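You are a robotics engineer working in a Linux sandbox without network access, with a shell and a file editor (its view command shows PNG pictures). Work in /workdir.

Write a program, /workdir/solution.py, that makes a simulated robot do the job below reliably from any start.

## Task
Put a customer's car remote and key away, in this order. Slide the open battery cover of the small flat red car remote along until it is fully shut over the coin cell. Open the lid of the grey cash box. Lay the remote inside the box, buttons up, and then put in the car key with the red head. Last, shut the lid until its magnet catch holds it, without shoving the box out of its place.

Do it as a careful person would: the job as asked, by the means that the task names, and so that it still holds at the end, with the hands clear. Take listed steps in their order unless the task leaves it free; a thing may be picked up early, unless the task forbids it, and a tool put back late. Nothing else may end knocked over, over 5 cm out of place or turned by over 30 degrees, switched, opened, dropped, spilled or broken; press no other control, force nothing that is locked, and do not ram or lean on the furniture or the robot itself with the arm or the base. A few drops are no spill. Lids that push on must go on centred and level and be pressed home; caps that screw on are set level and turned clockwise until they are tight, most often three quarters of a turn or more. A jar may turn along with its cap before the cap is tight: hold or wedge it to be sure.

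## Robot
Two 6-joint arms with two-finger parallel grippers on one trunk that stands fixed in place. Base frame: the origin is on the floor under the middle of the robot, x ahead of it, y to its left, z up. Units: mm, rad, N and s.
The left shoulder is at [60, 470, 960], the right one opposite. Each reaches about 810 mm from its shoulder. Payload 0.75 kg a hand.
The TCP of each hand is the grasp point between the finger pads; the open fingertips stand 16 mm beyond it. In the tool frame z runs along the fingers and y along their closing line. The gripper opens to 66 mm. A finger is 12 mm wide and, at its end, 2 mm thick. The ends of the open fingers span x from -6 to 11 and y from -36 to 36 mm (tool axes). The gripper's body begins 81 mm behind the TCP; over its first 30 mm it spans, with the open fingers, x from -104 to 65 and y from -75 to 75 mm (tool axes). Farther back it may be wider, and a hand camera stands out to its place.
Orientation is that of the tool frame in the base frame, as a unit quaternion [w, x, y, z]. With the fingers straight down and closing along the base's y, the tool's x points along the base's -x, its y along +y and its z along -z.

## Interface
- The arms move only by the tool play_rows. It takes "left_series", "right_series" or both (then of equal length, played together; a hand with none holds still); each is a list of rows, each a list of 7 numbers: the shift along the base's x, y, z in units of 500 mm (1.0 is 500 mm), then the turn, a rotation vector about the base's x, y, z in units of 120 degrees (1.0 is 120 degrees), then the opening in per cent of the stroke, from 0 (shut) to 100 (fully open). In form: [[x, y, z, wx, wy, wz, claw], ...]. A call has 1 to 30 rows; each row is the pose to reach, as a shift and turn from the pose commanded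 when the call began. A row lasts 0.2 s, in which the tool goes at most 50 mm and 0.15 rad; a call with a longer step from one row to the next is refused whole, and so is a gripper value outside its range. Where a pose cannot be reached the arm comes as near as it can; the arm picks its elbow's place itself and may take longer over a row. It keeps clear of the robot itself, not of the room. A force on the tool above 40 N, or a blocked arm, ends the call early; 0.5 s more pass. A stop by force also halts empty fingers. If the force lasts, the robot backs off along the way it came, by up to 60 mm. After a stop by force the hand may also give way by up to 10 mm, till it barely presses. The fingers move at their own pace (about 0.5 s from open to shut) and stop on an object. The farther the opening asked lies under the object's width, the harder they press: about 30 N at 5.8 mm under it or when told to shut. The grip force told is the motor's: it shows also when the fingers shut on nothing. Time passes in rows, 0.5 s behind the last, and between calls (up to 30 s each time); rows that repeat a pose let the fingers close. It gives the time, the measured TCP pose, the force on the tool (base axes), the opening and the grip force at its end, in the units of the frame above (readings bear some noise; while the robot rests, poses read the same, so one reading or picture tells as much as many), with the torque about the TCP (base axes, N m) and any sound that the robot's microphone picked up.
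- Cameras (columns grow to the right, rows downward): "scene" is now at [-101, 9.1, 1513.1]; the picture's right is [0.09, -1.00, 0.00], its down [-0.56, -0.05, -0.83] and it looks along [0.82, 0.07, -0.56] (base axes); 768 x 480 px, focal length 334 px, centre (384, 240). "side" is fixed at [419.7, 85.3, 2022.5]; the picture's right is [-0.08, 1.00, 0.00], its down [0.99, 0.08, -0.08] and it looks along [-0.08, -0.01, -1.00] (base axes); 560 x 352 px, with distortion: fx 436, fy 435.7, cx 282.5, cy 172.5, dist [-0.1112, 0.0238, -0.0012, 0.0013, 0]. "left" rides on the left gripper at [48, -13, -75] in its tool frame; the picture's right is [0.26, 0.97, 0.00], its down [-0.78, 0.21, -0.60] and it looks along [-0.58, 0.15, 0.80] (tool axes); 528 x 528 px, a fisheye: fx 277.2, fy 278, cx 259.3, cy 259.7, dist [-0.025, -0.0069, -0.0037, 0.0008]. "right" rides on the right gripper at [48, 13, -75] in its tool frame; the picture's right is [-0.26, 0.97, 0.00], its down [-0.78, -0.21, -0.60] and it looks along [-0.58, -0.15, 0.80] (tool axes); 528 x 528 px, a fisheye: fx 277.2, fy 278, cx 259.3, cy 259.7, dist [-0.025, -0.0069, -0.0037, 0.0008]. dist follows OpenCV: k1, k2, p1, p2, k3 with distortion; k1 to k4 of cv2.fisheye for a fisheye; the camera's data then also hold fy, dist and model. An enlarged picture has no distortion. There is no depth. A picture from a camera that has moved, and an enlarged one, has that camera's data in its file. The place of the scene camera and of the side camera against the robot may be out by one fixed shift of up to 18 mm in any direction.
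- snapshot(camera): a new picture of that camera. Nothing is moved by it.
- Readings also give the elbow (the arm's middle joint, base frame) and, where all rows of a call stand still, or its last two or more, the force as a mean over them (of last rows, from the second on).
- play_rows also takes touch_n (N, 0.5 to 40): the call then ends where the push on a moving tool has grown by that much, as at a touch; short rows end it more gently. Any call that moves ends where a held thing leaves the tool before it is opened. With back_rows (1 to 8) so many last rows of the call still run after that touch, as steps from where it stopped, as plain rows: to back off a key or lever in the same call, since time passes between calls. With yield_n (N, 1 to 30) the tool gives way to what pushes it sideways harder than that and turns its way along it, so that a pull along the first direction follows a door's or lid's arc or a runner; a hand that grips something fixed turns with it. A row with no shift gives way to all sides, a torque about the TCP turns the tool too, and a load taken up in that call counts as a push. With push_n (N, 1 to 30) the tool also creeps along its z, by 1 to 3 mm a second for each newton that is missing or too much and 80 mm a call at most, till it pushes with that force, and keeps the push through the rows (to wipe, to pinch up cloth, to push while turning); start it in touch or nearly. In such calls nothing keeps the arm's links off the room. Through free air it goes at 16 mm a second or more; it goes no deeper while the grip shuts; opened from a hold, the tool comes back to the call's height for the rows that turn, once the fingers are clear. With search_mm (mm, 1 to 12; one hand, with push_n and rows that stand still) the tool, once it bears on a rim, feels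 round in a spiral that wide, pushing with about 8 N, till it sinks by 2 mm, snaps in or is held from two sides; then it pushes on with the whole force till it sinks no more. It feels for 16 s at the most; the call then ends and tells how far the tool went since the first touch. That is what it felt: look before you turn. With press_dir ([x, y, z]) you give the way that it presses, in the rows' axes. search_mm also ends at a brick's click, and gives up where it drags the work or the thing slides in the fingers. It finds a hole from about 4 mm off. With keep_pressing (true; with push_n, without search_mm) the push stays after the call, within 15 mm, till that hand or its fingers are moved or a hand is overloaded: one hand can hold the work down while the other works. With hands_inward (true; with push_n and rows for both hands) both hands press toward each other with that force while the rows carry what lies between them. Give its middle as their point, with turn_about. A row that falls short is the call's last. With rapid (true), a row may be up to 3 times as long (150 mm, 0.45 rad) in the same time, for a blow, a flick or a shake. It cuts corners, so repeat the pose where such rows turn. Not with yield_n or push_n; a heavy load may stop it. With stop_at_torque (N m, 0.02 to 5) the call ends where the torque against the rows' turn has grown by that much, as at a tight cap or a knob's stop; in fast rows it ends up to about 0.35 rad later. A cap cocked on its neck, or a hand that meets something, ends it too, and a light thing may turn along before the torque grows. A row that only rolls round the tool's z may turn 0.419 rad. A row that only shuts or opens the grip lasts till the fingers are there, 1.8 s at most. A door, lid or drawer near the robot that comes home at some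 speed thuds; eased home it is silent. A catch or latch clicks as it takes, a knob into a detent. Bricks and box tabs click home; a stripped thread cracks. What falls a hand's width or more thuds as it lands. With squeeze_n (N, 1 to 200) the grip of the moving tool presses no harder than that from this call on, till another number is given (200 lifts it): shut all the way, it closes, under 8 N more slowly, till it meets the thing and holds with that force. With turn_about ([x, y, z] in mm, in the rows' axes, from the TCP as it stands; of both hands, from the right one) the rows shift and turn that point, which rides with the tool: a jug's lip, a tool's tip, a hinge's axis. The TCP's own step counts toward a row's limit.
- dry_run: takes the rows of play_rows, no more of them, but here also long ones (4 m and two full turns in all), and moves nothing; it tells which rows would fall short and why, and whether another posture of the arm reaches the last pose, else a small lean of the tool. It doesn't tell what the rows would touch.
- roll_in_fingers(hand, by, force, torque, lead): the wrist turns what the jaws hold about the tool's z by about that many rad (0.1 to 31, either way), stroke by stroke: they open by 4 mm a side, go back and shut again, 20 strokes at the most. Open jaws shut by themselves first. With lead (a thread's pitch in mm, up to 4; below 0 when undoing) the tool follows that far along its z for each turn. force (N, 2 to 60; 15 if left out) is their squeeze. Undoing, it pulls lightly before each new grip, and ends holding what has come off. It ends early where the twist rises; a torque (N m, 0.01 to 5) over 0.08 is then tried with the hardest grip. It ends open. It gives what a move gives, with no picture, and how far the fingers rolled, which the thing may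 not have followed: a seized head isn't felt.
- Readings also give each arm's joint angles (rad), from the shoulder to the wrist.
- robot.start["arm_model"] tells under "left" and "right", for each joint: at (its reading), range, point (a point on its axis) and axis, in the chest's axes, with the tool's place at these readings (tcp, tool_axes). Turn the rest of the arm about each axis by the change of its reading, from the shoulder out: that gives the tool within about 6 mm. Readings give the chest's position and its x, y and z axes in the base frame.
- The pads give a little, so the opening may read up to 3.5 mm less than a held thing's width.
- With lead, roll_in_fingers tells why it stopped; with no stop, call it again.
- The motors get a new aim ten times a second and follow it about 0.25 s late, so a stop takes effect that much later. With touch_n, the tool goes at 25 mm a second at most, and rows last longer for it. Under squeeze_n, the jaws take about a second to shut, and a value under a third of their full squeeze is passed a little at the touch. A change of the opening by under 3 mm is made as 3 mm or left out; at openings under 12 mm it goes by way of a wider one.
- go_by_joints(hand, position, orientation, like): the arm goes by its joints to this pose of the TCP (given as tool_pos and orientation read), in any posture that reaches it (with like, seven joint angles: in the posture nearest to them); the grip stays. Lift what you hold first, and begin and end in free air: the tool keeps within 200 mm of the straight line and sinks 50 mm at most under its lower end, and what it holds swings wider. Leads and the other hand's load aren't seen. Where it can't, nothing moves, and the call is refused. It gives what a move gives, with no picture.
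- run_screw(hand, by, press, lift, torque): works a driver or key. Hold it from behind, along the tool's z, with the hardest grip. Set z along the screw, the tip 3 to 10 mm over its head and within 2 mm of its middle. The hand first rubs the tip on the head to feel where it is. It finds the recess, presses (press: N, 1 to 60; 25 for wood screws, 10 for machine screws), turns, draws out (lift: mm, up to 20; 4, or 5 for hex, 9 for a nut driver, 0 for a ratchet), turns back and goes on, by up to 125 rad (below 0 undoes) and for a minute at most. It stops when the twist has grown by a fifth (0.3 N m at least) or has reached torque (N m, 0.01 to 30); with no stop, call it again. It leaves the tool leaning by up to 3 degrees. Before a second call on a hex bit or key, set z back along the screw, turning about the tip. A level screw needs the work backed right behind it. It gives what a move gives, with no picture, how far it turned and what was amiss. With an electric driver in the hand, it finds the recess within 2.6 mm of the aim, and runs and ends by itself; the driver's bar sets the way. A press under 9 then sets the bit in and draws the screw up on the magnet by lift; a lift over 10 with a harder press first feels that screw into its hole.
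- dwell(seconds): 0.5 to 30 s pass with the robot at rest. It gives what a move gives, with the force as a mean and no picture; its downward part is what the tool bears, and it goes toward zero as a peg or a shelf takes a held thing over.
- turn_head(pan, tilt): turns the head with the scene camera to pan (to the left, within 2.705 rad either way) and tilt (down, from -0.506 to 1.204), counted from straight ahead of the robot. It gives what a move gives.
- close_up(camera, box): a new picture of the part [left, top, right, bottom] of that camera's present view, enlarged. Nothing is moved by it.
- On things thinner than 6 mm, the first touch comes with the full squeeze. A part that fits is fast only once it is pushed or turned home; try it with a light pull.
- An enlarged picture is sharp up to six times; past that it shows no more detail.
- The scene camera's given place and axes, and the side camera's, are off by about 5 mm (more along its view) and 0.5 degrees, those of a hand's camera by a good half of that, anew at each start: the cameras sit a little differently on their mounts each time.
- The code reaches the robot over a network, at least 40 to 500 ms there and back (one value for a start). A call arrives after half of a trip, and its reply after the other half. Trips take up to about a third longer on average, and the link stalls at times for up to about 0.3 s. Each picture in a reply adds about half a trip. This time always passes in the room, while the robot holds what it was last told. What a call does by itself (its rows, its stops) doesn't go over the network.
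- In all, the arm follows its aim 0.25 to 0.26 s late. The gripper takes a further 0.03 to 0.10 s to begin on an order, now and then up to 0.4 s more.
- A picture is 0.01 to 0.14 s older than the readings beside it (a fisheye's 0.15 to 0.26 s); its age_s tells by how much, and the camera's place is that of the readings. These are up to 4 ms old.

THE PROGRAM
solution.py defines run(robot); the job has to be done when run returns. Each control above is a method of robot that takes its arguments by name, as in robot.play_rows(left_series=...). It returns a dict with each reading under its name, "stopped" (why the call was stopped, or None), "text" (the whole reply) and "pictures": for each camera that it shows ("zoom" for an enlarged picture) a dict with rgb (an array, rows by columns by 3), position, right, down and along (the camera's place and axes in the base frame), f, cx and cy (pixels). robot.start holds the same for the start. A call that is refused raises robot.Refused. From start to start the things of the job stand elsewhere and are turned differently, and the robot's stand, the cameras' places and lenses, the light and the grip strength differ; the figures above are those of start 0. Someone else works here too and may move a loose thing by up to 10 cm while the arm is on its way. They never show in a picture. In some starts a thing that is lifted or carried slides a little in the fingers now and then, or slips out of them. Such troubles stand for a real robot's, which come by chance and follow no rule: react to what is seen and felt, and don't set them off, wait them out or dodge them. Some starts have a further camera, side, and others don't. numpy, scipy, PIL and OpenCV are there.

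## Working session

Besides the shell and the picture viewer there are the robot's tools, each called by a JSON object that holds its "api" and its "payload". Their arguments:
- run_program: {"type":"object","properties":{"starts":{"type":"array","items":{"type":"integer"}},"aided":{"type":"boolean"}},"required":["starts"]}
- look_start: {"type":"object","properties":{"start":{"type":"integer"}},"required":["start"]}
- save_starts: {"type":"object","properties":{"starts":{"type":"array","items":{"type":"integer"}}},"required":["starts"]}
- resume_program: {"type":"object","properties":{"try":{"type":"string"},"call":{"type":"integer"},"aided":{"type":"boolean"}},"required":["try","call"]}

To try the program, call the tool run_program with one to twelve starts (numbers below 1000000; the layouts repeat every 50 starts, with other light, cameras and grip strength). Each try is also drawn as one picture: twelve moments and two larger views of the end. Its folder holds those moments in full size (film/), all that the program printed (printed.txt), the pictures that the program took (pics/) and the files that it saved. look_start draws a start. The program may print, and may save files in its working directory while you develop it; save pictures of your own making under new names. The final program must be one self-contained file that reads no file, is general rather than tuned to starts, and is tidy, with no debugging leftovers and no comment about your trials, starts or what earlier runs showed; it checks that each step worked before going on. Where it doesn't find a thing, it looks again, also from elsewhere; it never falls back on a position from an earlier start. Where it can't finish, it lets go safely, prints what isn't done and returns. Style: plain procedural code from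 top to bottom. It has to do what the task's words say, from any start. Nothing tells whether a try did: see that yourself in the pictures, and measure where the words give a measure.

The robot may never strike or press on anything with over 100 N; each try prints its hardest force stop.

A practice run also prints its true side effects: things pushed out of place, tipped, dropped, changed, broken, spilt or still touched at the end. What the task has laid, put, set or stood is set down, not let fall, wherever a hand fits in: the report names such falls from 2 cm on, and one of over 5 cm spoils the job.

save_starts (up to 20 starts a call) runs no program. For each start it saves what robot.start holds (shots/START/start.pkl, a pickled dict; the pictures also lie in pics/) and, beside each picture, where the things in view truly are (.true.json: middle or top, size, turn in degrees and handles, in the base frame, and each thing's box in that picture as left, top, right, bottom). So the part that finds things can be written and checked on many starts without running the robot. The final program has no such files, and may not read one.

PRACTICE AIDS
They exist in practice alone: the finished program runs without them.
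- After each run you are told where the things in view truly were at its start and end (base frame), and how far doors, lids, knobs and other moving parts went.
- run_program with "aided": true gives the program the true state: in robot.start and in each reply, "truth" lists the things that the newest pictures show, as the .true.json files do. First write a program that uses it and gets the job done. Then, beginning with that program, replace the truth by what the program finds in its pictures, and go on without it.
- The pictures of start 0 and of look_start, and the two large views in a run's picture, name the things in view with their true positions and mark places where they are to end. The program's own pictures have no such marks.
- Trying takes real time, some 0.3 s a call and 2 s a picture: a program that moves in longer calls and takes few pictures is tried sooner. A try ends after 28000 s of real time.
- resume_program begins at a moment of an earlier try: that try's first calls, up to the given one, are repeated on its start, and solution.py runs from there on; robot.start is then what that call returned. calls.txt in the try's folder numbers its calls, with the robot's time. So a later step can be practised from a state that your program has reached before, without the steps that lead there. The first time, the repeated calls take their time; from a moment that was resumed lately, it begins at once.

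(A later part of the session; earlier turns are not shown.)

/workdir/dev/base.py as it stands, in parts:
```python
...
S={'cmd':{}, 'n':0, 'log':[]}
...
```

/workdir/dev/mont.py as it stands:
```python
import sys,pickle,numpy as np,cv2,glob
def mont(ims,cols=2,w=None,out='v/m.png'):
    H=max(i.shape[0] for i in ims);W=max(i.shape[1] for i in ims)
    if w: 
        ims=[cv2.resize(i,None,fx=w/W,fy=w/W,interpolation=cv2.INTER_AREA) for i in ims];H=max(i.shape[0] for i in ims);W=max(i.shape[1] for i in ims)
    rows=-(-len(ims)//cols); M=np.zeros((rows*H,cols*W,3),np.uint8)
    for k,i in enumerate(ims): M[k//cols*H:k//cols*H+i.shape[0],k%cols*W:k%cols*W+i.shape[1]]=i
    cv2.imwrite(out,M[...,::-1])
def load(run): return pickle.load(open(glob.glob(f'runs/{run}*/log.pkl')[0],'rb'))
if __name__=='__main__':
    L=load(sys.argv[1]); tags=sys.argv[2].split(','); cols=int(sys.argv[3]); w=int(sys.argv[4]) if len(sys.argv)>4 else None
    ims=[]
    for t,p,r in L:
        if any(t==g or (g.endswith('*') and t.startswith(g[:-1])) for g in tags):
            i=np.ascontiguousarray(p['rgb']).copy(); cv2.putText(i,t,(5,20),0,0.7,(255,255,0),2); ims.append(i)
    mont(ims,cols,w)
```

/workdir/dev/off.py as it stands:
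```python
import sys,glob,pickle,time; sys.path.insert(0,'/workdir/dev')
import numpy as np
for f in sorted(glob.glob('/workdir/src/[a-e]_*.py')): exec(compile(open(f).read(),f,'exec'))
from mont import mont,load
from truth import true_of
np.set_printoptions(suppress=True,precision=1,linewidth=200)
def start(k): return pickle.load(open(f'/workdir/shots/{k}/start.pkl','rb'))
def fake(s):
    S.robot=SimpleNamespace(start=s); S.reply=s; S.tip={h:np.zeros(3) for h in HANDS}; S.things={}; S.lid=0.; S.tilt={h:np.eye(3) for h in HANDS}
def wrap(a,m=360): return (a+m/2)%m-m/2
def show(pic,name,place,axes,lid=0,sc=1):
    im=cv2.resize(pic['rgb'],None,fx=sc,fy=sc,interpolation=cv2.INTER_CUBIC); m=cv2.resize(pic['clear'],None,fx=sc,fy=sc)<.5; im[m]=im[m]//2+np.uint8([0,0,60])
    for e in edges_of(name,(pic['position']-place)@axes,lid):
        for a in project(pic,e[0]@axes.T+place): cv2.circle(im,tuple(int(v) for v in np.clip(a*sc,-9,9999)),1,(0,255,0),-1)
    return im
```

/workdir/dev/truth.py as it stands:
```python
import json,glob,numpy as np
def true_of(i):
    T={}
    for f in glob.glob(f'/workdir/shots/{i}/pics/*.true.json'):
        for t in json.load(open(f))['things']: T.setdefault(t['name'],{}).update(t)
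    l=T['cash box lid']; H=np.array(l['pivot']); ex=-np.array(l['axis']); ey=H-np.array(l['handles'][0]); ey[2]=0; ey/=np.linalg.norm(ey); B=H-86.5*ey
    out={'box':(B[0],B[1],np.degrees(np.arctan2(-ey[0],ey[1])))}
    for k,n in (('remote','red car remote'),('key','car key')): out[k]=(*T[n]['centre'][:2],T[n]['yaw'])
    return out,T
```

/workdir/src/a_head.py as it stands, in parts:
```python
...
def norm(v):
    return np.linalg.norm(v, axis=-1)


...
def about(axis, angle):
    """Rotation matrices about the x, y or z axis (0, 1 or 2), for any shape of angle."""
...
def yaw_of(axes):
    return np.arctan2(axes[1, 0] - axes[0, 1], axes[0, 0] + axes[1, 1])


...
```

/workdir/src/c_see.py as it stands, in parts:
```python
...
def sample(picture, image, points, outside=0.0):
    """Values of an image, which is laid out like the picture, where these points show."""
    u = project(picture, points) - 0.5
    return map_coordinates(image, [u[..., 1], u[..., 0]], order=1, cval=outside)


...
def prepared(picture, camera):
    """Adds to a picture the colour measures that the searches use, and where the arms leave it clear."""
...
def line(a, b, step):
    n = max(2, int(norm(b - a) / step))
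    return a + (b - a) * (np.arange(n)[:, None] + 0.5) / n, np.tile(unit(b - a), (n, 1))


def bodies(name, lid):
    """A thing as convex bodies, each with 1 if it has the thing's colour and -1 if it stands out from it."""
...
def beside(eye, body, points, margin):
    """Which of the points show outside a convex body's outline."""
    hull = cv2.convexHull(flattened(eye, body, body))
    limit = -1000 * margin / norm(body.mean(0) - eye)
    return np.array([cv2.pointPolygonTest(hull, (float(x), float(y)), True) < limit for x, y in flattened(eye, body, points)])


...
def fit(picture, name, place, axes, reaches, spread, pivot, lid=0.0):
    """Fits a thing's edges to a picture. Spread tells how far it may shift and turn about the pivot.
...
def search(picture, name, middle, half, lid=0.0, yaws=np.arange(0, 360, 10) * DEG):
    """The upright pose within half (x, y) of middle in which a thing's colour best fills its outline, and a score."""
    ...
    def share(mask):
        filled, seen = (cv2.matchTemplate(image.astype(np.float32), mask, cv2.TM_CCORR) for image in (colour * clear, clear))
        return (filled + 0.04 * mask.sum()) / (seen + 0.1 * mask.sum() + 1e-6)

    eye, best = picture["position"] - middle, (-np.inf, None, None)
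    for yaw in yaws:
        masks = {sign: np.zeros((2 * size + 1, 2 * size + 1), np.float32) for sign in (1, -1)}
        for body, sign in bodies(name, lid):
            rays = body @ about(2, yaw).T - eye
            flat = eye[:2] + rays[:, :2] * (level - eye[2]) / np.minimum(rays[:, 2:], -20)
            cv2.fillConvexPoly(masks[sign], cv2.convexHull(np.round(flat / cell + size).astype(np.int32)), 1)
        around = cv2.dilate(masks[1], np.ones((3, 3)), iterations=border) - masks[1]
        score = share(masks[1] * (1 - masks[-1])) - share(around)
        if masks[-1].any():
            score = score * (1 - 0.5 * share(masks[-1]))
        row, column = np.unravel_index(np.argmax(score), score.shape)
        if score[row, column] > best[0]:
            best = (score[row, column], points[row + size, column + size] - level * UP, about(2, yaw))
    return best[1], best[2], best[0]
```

View /workdir/v/m.png

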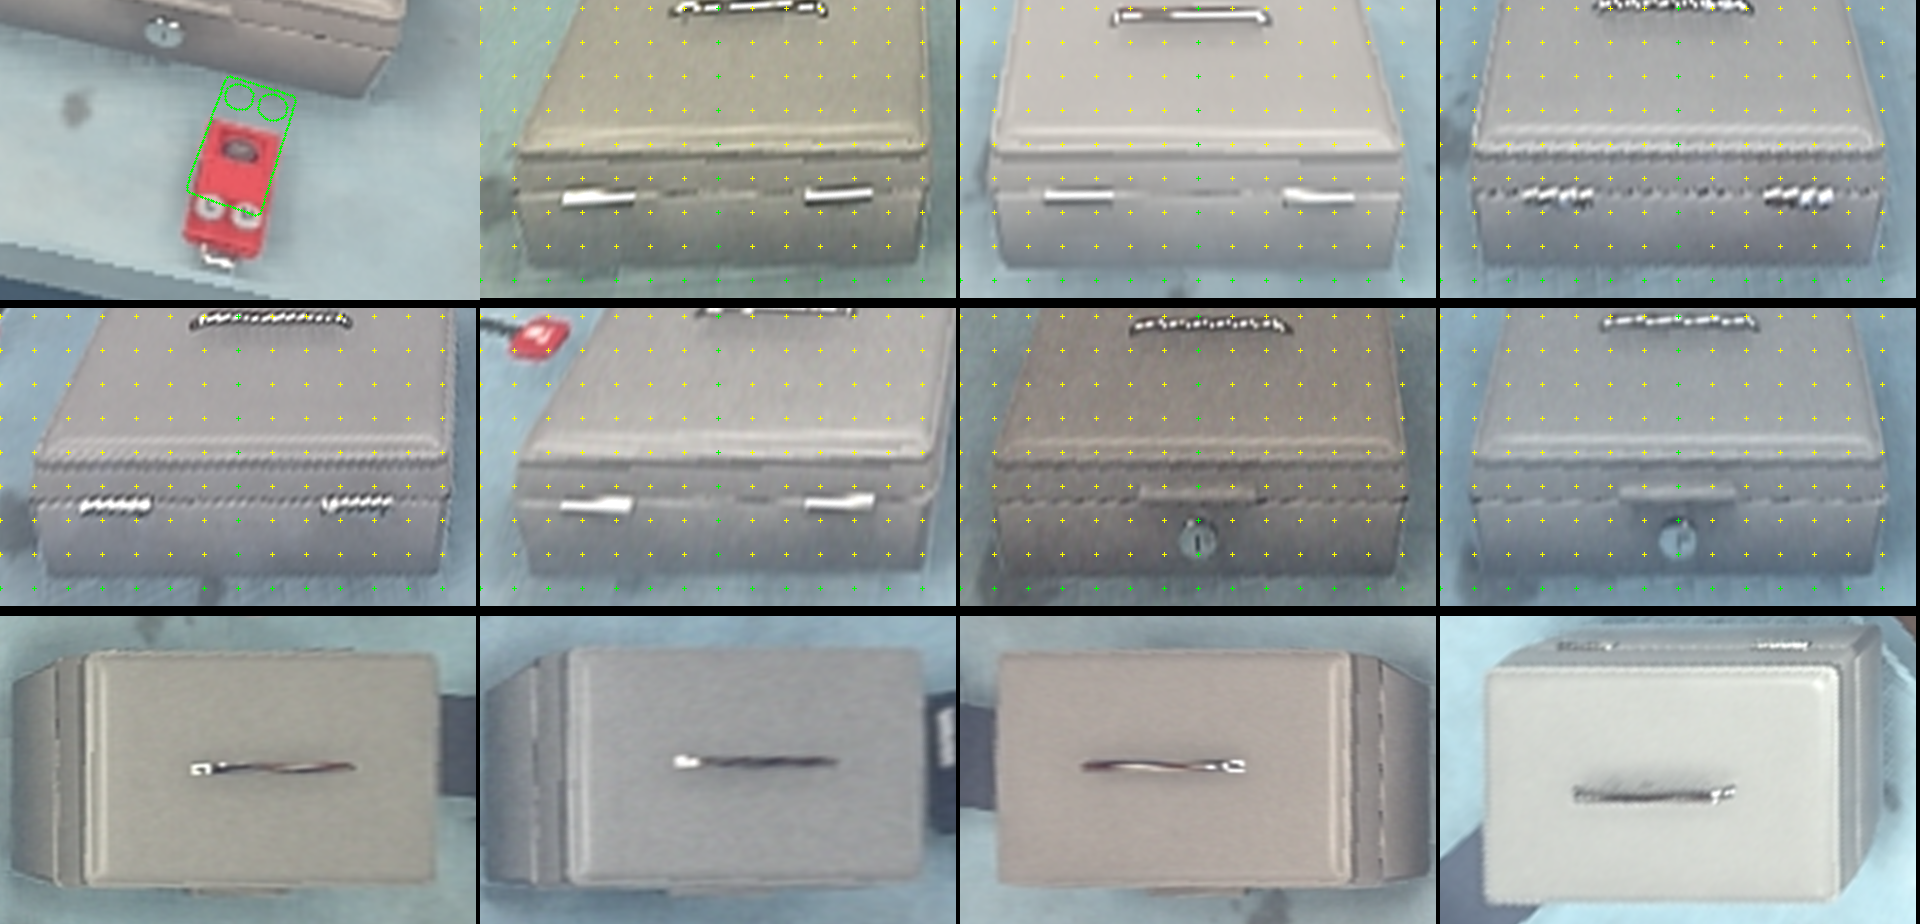

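```bash
cd /workdir/src && python3 - <<'E'
s=open('c_see.py').read()
s=s.replace('''        score = share(masks[1] * (1 - masks[-1])) - share(around)
        if masks[-1].any():
            score = score * (1 - 0.5 * share(masks[-1]))
''','''        within = masks[1] if name == "box" else masks[1] - cv2.erode(masks[1], np.ones((3, 3)), iterations=border)
        score = share(within * (1 - masks[-1])) - share(around)
        if masks[-1].any():
            score = score * (1 - 0.25 * share(masks[-1]))
''')
s+='''def shades(picture, place, axes, points):
    world = place + points @ axes.T
    return np.stack([sample(picture, picture["light"], world), 3 * sample(picture, picture["warm"], world)], -1)


def stands_out(picture, place, axes, points, reference):
    """How much these points of a thing differ in shade from the reference points."""
    if sample(picture, picture["clear"], place + np.vstack([points, reference]) @ axes.T).mean() < 0.9:
        return 0.0
    plain = np.median(shades(picture, place, axes, reference), 0)
    return np.mean(norm(shades(picture, place, axes, points) - plain)) - np.mean(norm(shades(picture, place, axes, reference) - plain))


def frontness(picture, place, axes):
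    """Above 0 if the shut box's -y wall bears the tab and the lock, below 0 if it bears the hinges."""
    eye = (picture["position"] - place) @ axes

    def feature(spans, plain, heights):
        best = 0.0
        for y, z in heights:
            points, reference = (vec(*[(side * x, y, z) for a, b in xs for x in range(a, b, 2) for side in (1, -1)])
                                 for xs in (spans, plain))
            if eye[1] < -BOX_Y - 0.15 * eye[2] or beside(eye, bodies("box", 0)[0][0], points, 0.5).all():
                best = max(best, stands_out(picture, place, axes, points, reference))
        return best

    wall = ((39, 47), (95, 109))
    tab = feature(((0, 30),), wall, ((-88, 57), (-90, 60), (-87, 63)))
    lock = feature(((0, 8),), ((18, 34),), ((-84, 28), (-84, 33), (-84, 38)))
    return max(tab, lock) - feature(((55, 85),), wall, ((-87, 52), (-88, 55), (-86, 57)))


def bladeness(picture, place, axes):
    """How plainly a blade runs from the key's head along its x."""
    blade, left, right = (line(vec(24, y, 3.5), vec(54, y, 3.5), 1)[0] for y in (0, 10, -10))
    return min(stands_out(picture, place, axes, blade, side) for side in (left, right))


'''
open('c_see.py','w').write(s)
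E
cd /workdir; cat > dev/t8.py <<'E'
exec(open('/workdir/dev/off.py').read())
out=[]
for i in range(50):
    s=start(i); fake(s); t,T=true_of(i); S.tip={h:vec(3,0,17) for h in HANDS}
    p=prepared(s['pictures']['scene'],'scene'); o=[i]; bad=False
    for n in ('box','remote','key'):
        pl,ax,sc=search(p,n,vec(500,100,BENCH),(230,480)); pl,ax,sc=search(p,n,pl,(30,30))
        pl,ax,q=fit(p,n,pl,ax,(10,6,4,3) if n=='box' else (4,3,3),vec(20,20,8,.01,.01,.2),pl); S.things[n]=(pl,ax)
        c=vec(*t[n][:2],BENCH); c-=(n=='key')*20.5*about(2,t[n][2]*DEG)[:,0]
        dy=wrap(yaw_of(ax)/DEG-t[n][2],360); e=0
        if n!='remote':
            if abs(dy)>90: ax=ax@about(2,np.pi); dy=wrap(dy+180)
            f=frontness if n=='box' else bladeness; e=f(p,pl,ax)-f(p,pl,ax@about(2,np.pi)); out.append(e); bad|=e<.1
        o+=[n,np.round(pl-c).astype(int),int(dy),round(float(sc),2),round(q,2),round(float(e),2)]
        bad|=norm(pl-c)>42 or abs(dy)>10 or sc<.45 or q<.6
    if bad: print(*o)
print(np.sort(np.array(out).reshape(-1,2).T*10))
E
python3 dev/t8.py
```

```text
4 box [-20 -10   5] 0 0.72 0.76 0.08 remote [-10 -13  -6] -1 0.62 0.86 0.0 key [-17 -11   2] -4 0.59 1.0 0.17
5 box [ 9 -2 -1] 0 0.74 0.75 0.04 remote [ 21  -7 -17] 0 0.54 0.97 0.0 key [ 7 -1  2] -4 0.53 1.0 0.11
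9 box [-14 -10  -2] 0 0.74 0.76 0.19 remote [-12 -11  -5] 0 0.56 0.86 0.0 key [-15  -8  -4] 3 0.58 1.0 0.09
18 box [-9 -7 -5] 0 0.71 0.77 0.06 remote [ -1 -10 -10] 0 0.56 0.79 0.0 key [-15  -8  -5] -2 0.6 1.0 0.18
19 box [12  0  2] 0 0.78 0.8 0.09 remote [18 -1 -7] 0 0.55 0.87 0.0 key [15  2 -1] 4 0.53 1.0 0.06
20 box [ 20 -10  -8] 0 0.72 0.7 0.19 remote [ 15 -10  -6] 0 0.51 0.81 0.0 key [14 -9 -2] 7 0.52 0.97 0.04
29 box [ 12   8 -11] 0 0.71 0.72 0.06 remote [ 17   6 -18] 0 0.57 0.88 0.0 key [ 1  4 -6] 0 0.71 1.0 0.23
35 box [0 4 0] 0 0.76 0.78 0.28 remote [  7   3 -11] 0 0.53 0.89 0.0 key [ 2  6 -2] 1 0.58 1.0 0.08
39 box [ 2 -6  6] 0 0.8 0.72 0.17 remote [ 22 -13 -15] 0 0.55 0.9 0.0 key [ 6 -3  2] 4 0.69 1.0 0.08
42 box [-4  2 -8] 0 0.71 0.77 0.26 remote [  5  -1 -20] 0 0.56 0.85 0.0 key [-9  2 -3] 4 0.68 1.0 0.07
46 box [ -9  -7 -12] 0 0.73 0.86 0.08 remote [ -2 -12 -21] 0 0.57 1.0 0.0 key [-14 -10  -7] 2 0.67 1.0 0.13
49 box [11  7 -3] 0 0.73 0.78 0.16 remote [10  6 -4] -1 0.53 0.81 0.0 key [ 9  6 -2] -1 0.69 1.0 0.02
[[0.4 0.6 0.6 0.8 0.8 0.9 1.1 1.1 1.1 1.1 1.1 1.2 1.3 1.3 1.4 1.4 1.4 1.5 1.5 1.6 1.6 1.6 1.7 1.7 1.7 1.8 1.8 1.9 1.9 1.9 1.9 1.9 2.1 2.2 2.2 2.2 2.3 2.3 2.4 2.4 2.5 2.6 2.6 2.7 2.7 2.8 2.8 2.8 2.9
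  3.2]
 [0.2 0.4 0.6 0.7 0.8 0.8 0.9 1.1 1.2 1.3 1.3 1.5 1.6 1.7 1.7 1.8 2.1 2.1 2.2 2.3 2.3 2.4 2.7 2.8 2.8 3.  3.  3.  3.  3.1 3.1 3.1 3.1 3.1 3.3 3.4 3.5 3.5 3.6 3.6 3.6 3.6 3.7 3.7 3.8 4.  4.3 4.4 4.8
  5. ]]
```

```bash
cd /workdir; ls; ls src dev; wc -l src/*; cat src/a_head.py
```

```text
dev
mk.sh
pics
runs
shots
solution.py
src
start0
tab.py
v
dev:
base.py
e1.py
e10.py
e11.py
e12.py
e13.py
e14.py
e15.py
e16.py
e17.py
e2.py
e3.py
e4.py
e5.py
e6.py
e7.py
e8.py
e9.py
exp.py
fit.py
hand.py
kin.py
lib.py
mont.py
mot.py
off.py
rect.py
see.py
t1.py
t2.py
t3.py
t4.py
t5.py
t6.py
t7.py
t8.py
t9.py
truth.py

src:
a_head.py
b_arm.py
c_see.py
  115 src/a_head.py
  256 src/b_arm.py
  316 src/c_see.py
  687 total
"""Shut the remote's battery cover, lay remote and key in the cash box, shut the box.

Units are mm, rad and N. The pose of a hand is that of the point midway between its
fingertips. The pose of a thing is the middle of its underside and its axes.
"""
import itertools
from types import SimpleNamespace

import cv2
import numpy as np
from scipy.ndimage import gaussian_filter, gaussian_filter1d, map_coordinates
from scipy.optimize import least_squares
from scipy.spatial.transform import Rotation

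EX, EY, UP = np.eye(3)
DEG = np.pi / 180
HANDS = ("left", "right")
OTHER = {"left": "right", "right": "left"}

# The arms. Joint angles are: swing, upper arm from upright, elbow, forearm roll, wrist, tool roll.
SHOULDER = {"left": np.array([60.0, 470, 960]), "right": np.array([60.0, -470, 960])}
UPPER_ARM, FOREARM, WRIST_TO_TCP = 305.9, 300.0, 200.0
JOINT_LOW = np.array([-2.9, -1.2, 0.3, -2.9, 0.25, -2.9])
JOINT_HIGH = np.array([2.9, 1.39, 2.75, 2.9, 2.12, 2.9])
STIFFNESS = np.array([150.0, 150, 270, 40, 40, 20]) * 1000
HOME = np.array([0.0, -0.14, 1.39, 0.0, 1.89, 0.0])
STROKE = 66.0

# A finger and the rest of the hand as balls (x, y, z, radius) in tool axes, from the fingertip.
FINGER_BALLS = np.array([
    (3.5, 1, -1.5, 1.5), (-3.5, 1, -1.5, 1.5), (4, 4, -15, 4.5), (-6, 4, -15, 4.5), (4, 8, -30, 8), (-8, 8, -30, 8),
    (10, 11, -50, 11), (-11, 11, -50, 11), (16, 13, -70, 12), (-16, 13, -70, 12), (11, 13, -88, 12), (-11, 13, -88, 12)])
HAND_BALLS = np.array(
    [(x, y, -109, 14) for x in (-12, 10) for y in (-62, -37, -12, 12, 37, 62)]
    + [(x, y, z, r) for x, z, r in ((54, -100, 13), (33, -104, 7), (-82, -150, 15), (-103, -139, 15)) for y in (-12, 12)]
    + [(-52, 0, -148, 16), (-3, 0, -145, 32), (-3, 0, -185, 32), (0, 0, -216, 35)], float)
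FOREARM_BALLS = np.array([(50, 40), (100, 40), (150, 28), (200, 28), (250, 30), (300, 40)], float)

# The bench and the things. The box's y points to its hinge, the remote's to its coin cell,
# the key's x along its blade from the middle of its head.
BENCH = 880.0
BOX_X, BOX_Y, RIM, LID_TOP, FLOOR = 125.0, 84.0, 53.5, 80.0, 4.0
HINGE = np.array([0.0, 86.5, 54.0])
LID_STOP = 105 * DEG
BOX_WEIGHT = 15.0
TAB_X, TAB_Z = 35.0, 56.0
HEIGHT = {"remote": 13.0, "key": 7.0}
WIDTH = {"remote": 40.0, "key": 26.0}
BLOCK = {"remote": ((0, -5, 9), (20, 45, 9)), "key": ((20, 0, 3.5), (39, 13, 3.5))}

S = SimpleNamespace()


class Stuck(Exception):
    """A step that can't be finished."""


# ---------------------------------------------------------------- geometry

def vec(*values):
    return np.array(values, float)


def norm(v):
    return np.linalg.norm(v, axis=-1)


def unit(v):
    return v / (norm(v)[..., None] + 1e-12)


def turn(rotvec):
    return Rotation.from_rotvec(rotvec).as_matrix()


def rotvec_of(axes):
    return Rotation.from_matrix(axes).as_rotvec()


def about(axis, angle):
    """Rotation matrices about the x, y or z axis (0, 1 or 2), for any shape of angle."""
    i, j = (axis + 1) % 3, (axis + 2) % 3
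    m = np.zeros(np.shape(angle) + (3, 3))
    m[..., axis, axis] = 1
    m[..., i, i] = m[..., j, j] = np.cos(angle)
    m[..., j, i] = np.sin(angle)
    m[..., i, j] = -np.sin(angle)
    return m


def apply(axes, v):
    return (axes @ np.asarray(v, float)[..., None])[..., 0]


def tool_axes(along, closing):
    """Tool axes with the fingers along one direction, closing as near as can be along another."""
    z = unit(along)
    y = unit(closing - z * np.sum(z * closing, -1, keepdims=True))
    return np.stack(np.broadcast_arrays(np.cross(y, z), y, z), -1)


def yaw_of(axes):
    return np.arctan2(axes[1, 0] - axes[0, 1], axes[0, 0] + axes[1, 1])


def on_lid(points, angle):
    """Where points of the shut lid lie in the box's frame with the lid opened by angle."""
    return HINGE + apply(about(0, -np.asarray(angle)), np.asarray(points, float) - HINGE)


def combinations(*choices):
    """One array for each of the choices, which together run through all combinations."""
    return np.array(list(itertools.product(*choices)), float).T
```

```bash
cd /workdir; cat src/b_arm.py
```

```text
# ---------------------------------------------------------------- moving the arms

def joints_for(hand, tip, axes):
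    """Joint angles for fingertip poses; where one is out of reach the elbow comes out straight."""
    wrist = tip - apply(axes, S.tip[hand] + WRIST_TO_TCP * UP) - SHOULDER[hand]
    swing = np.arctan2(wrist[..., 1], wrist[..., 0])
    lean = np.arctan2(norm(wrist[..., :2]), wrist[..., 2])
    d = np.clip(norm(wrist), 10, UPPER_ARM + FOREARM - 0.05)
    upper = lean - np.arccos((UPPER_ARM ** 2 + d * d - FOREARM ** 2) / (2 * UPPER_ARM * d))
    lower = lean + np.arccos((FOREARM ** 2 + d * d - UPPER_ARM ** 2) / (2 * FOREARM * d))
    m = about(1, -lower) @ about(2, -swing) @ axes
    return np.stack([swing, upper, lower - upper, np.arctan2(m[..., 1, 2], m[..., 0, 2]),
                     np.arccos(np.clip(m[..., 2, 2], -1, 1)), np.arctan2(m[..., 2, 1], -m[..., 2, 0])], -1)


def links(hand, q):
    """Elbow, wrist and tool axes at these joint angles."""
    base = about(2, q[..., 0])
    lower = base @ about(1, q[..., 1] + q[..., 2])
    elbow = SHOULDER[hand] + UPPER_ARM * (base @ about(1, q[..., 1]))[..., 2]
    return elbow, elbow + FOREARM * lower[..., 2], lower @ about(2, q[..., 3]) @ about(1, q[..., 4]) @ about(2, q[..., 5])


def pose_at(hand, q):
    _, wrist, axes = links(hand, q)
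    return wrist + apply(axes, S.tip[hand] + WRIST_TO_TCP * UP), axes


def read_pose(hand):
    w, x, y, z = S.reply[hand + "_orientation"]
    axes = Rotation.from_quat([x, y, z, w]).as_matrix()
    return vec(*S.reply[hand + "_tool_pos"]) + axes @ S.tip[hand], axes


def read_tip(hand):
    return read_pose(hand)[0]


def read_joints(hand):
    return joints_for(hand, *read_pose(hand))


def read_width(hand):
    return S.reply[hand + "_width"]


def between(start, goals, step, turn_step):
    """Poses (tip, axes, opening) through the goals, no farther apart than the steps."""
    poses = []
    for goal in goals:
        (p, axes, width), (p2, axes2, width2) = start, goal
        w = rotvec_of(axes2 @ axes.T)
        n = int(max(norm(p2 - p) / step, norm(w) / turn_step)) + 1
        poses += [(p + (p2 - p) * k, turn(w * k) @ axes, width + (width2 - width) * k) for k in np.arange(1, n + 1) / n]
        start = goal
    return poses


def play(hand, joints, widths, hold):
    """Commands these joint angles and openings, one a row. False if the robot stopped early."""
    tips, axes = pose_at(hand, joints)
    poses = between(S.command[hand], zip(tips - axes @ S.tip[hand], axes, widths), 48, 0.145)
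    poses += poses[-1:] * hold
    while poses:
        p0, axes0, _ = S.command[hand]
        count = 1
        while count < min(30, len(poses)) and norm(rotvec_of(poses[count][1] @ axes0.T)) < 2:
            count += 1
        part, poses = poses[:count], poses[count:]
        rows = [np.r_[(p - p0) / 500, rotvec_of(a @ axes0.T) / (120 * DEG), np.clip(100 * w / STROKE, 0, 100)].tolist()
                for p, a, w in part]
        S.reply = S.robot.play_rows(**{hand + "_series": rows})
        S.heard += " " + str(S.reply.get("heard"))
        S.command[hand] = part[-1]
        if S.reply["stopped"] and "commanded pose" in S.reply["stopped"]:
            tip, axes = read_pose(hand)
            S.command[hand] = (tip - axes @ S.tip[hand], axes, part[-1][2])
            S.force[hand] = np.zeros(3)
            return False
    return True


def give(hand, q, force):
    """How far the soft joints must be commanded past q for the fingertips to push with force."""
    moved = pose_at(hand, q[..., None, :] + 1e-4 * np.eye(6))[0] - pose_at(hand, q)[0][..., None, :]
    return apply(moved / 1e-4, force) / STIFFNESS


def learn_lag(hand, before, command, direction, moving):
    """Updates each joint's sag and friction from where it came to rest (a Kalman step)."""
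    lag, spread = S.lag[hand]
    now = read_joints(hand)
    travelled = np.abs(now - before)
    for j in range(6):
        spread[j] += np.diag([(0.01 * travelled[[1, 2, 4, j]].sum()) ** 2 + 1e-7, 1e-7])
        if moving[j] and direction[j] * (now[j] - before[j]) > 0.006:
            h = vec(1, -direction[j])
            gain = spread[j] @ h / (h @ spread[j] @ h + 2e-6)
            lag[j] += gain * np.clip(now[j] - command[j] - h @ lag[j], -0.015, 0.015)
            spread[j] -= np.outer(gain, h @ spread[j])


def follow(hand, joints, widths, force=None, hold=1):
    """Runs through joint angles, commanding past them for sag, friction and the force wanted.

    Without a force the move is taken to be through free air, and the lag is learnt from it.
    """
    lag = S.lag[hand][0]
    before = read_joints(hand)
    change = joints - np.vstack([before, before, before, joints])[:len(joints)]
    direction = np.sign(change) * (np.abs(change) > 0.001)
    wanted = np.zeros(3) if force is None else force
    share = np.minimum(np.arange(1, len(joints) + 1) / min(len(joints), 4), 1)[:, None]
    forces = S.force[hand] + (wanted - S.force[hand]) * share
    command = joints - lag[:, 0] + direction * lag[:, 1] + give(hand, joints, forces)
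    command[:, 2] = np.maximum(command[:, 2], 0.12)
    S.force[hand] = wanted
    done = play(hand, command, widths, hold)
    if done and force is None:
        learn_lag(hand, before, command[-1], direction[-1], np.abs(change[-1]) > 0.006)
    return done


def move(hand, goals, step, force=None, hold=1):
    """Moves the fingertips in straight lines through goals (tip, axes, opening), step mm a row."""
    start = (*read_pose(hand), S.command[hand][2])
    goals = [(tip, S.tilt[hand] @ axes, width) for tip, axes, width in goals]
    tips, axes, widths = map(np.array, zip(*between(start, goals, step, 0.09)))
    return follow(hand, joints_for(hand, tips, axes), widths, force, hold)


def stay(hand, width, rows, force=None):
    """Keeps the fingertips where they are, with the joints relaxed, while opening and force change."""
    widths = np.linspace(S.command[hand][2], width, rows + 1)[1:]
    return follow(hand, np.tile(read_joints(hand), (rows, 1)), widths, np.zeros(3) if force is None else force, 2)


def shift(hand, by, step, width=None):
    """Moves the fingertips by a vector from where they are, out of whatever they touch."""
    tip, axes = read_pose(hand)
    width = S.command[hand][2] if width is None else width
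    return move(hand, [(tip + by, S.tilt[hand].T @ axes, width)], step, np.zeros(3))


# ---------------------------------------------------------------- keeping clear

def arm_balls(hand, q, width):
    """Middles and radii of the balls that make up an arm, and how far each lies behind the fingertips."""
    elbow, wrist, axes = links(hand, q)
    balls = np.vstack([FINGER_BALLS, FINGER_BALLS * [1, -1, 1, 1], HAND_BALLS])
    side = np.r_[np.repeat([0.5, -0.5], len(FINGER_BALLS)), np.zeros(len(HAND_BALLS))]
    local = balls[:, :3] + np.asarray(width)[..., None, None] * side[:, None] * EY + S.tip[hand] + WRIST_TO_TCP * UP
    middles = wrist[..., None, :] + local @ np.swapaxes(axes, -1, -2)
    forearm = wrist[..., None, :] + FOREARM_BALLS[:, :1] * unit(elbow - wrist)[..., None, :]
    return (np.concatenate([middles, forearm], -2), np.r_[balls[:, 3], FOREARM_BALLS[:, 1]],
            np.r_[-balls[:, 2], np.full(len(FOREARM_BALLS), 216.0)])


def blocks(lid=None, without=()):
    """What stands on the bench as blocks (middle, axes, half size), with the lid at this angle."""
    lid = S.lid if lid is None else lid
    found = [(vec(1000, 0, BENCH), np.eye(3), vec(290, 2000, 110))]
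    for name, (place, axes) in S.things.items():
        if name in without:
            continue
        if name != "box":
            found.append((place + axes @ BLOCK[name][0], axes, vec(*BLOCK[name][1])))
            continue
        for side in (1, -1):
            found.append((place + axes @ vec(side * (BOX_X - 4), 0, RIM / 2), axes, vec(4, BOX_Y, RIM / 2)))
            found.append((place + axes @ vec(0, side * (BOX_Y - 4), RIM / 2), axes, vec(BOX_X, 4, RIM / 2)))
        for middle, half in (((0, 0, 67), (BOX_X, BOX_Y, 13)), ((0, 0, 85), (54, 4, 5)), ((0, -87, 60), (TAB_X, 4, 4))):
            found.append((place + axes @ on_lid(middle, lid), axes @ about(0, -lid), vec(*half)))
    return found


def gap_to(points, obstacles):
    gap = np.full(points.shape[:-1], np.inf)
    for middle, axes, half in obstacles:
        beyond = np.abs((points - middle) @ axes) - half
        gap = np.minimum(gap, norm(np.maximum(beyond, 0)) + np.minimum(beyond.max(-1), 0))
    return gap


def clearance(hand, q, width, obstacles, other=None, touching=0.0):
    """The least gap round the arm, as a share of the gap that each of its parts should keep.

    The last touching mm of the fingers are left out; other is the other arm's joint angles.
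    """
    middles, radii, behind = arm_balls(hand, q, width)
    gap = gap_to(middles, obstacles) - radii
    if other is not None:
        theirs, their_radii, _ = arm_balls(OTHER[hand], other, STROKE / 2)
        apart = np.sum(middles ** 2, -1)[..., None] - 2 * middles @ theirs.T + np.sum(theirs ** 2, -1)
        gap = np.minimum(gap, (np.sqrt(np.maximum(apart, 0)) - their_radii).min(-1) - radii - 12)
    above = middles[..., 2] - radii - BENCH - np.where(behind > 80, 6, -3)
    return (np.minimum(gap, above) / (3 + 0.09 * behind))[..., behind > touching].min(-1)


def strain(q):
    """A cost for joint angles near their limits and for a stretched arm, very high past the limits."""
    inside = np.minimum(q - JOINT_LOW, JOINT_HIGH - q)
    cost = np.sum(np.maximum(0.3 - inside, 0) ** 2, -1) * 12 + np.maximum(1.1 - q[..., 2], 0) ** 2 * 8
    return cost + 100 * np.sum((inside < 0) * (1 - inside), -1)


def crowding(clear):
    """A cost for a small clearance, very high where the arm may well touch."""
    return np.maximum(1.6 - clear, 0) ** 2 * 2 + 100 * (clear < 0.3)


def path_cost(hand, tips, axes, width, obstacles, other=None, touching=0.0):
    """Cost of runs of poses; the last but one axis of tips runs along each."""
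    q = joints_for(hand, tips, axes)
    jump = np.abs(np.diff(q, axis=-2)).max((-1, -2))
    return strain(q).max(-1) + crowding(clearance(hand, q, width, obstacles, other, touching).min(-1)) + 100 * (jump > 1.2)


def joint_line(points):
    """Joint angles along straight lines through the points, fine enough for one a row."""
    parts = [np.linspace(a, b, int(np.max(np.abs(b - a) / vec(0.07, 0.07, 0.09, 0.13, 0.13, 0.14))) + 2)[1:]
             for a, b in zip(points, points[1:])]
    return np.vstack(parts)


def travel(hand, goal, width):
    """Takes an empty hand through free air to these joint angles, by a way that keeps clear."""
    start = read_joints(hand)
    obstacles, other = blocks(), read_joints(OTHER[hand])

    def raised(q, by):
        return q + by * vec(0, -0.35, 0, 0, 0, 0)

    def drawn_in(q):
        return np.r_[0.5 * q[0], HOME[1:3], q[3:]]

    ways = [[], [raised((start + goal) / 2, 1)], [raised(start, 1), raised(goal, 1)], [raised(start, 2), raised(goal, 2)],
            [raised(start, 1), drawn_in(start), drawn_in(goal), raised(goal, 1)]]
    ends = clearance(hand, np.array([start, goal]), STROKE, obstacles, other).min()
    best, best_clear = None, -np.inf
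    for way in ways:
        line = joint_line([start, *way, goal])
        clear = clearance(hand, line, STROKE, obstacles, other).min()
        if clear > best_clear + 0.1:
            best, best_clear = line, clear
        if best_clear > min(2.5, ends - 0.1):
            break
    S.tilt[hand] = np.eye(3)
    return follow(hand, best, np.linspace(S.command[hand][2], width, len(best)), hold=2)


def go_home(hand):
    if np.abs(read_joints(hand) - HOME).max() > 0.1:
        travel(hand, HOME, STROKE)
```

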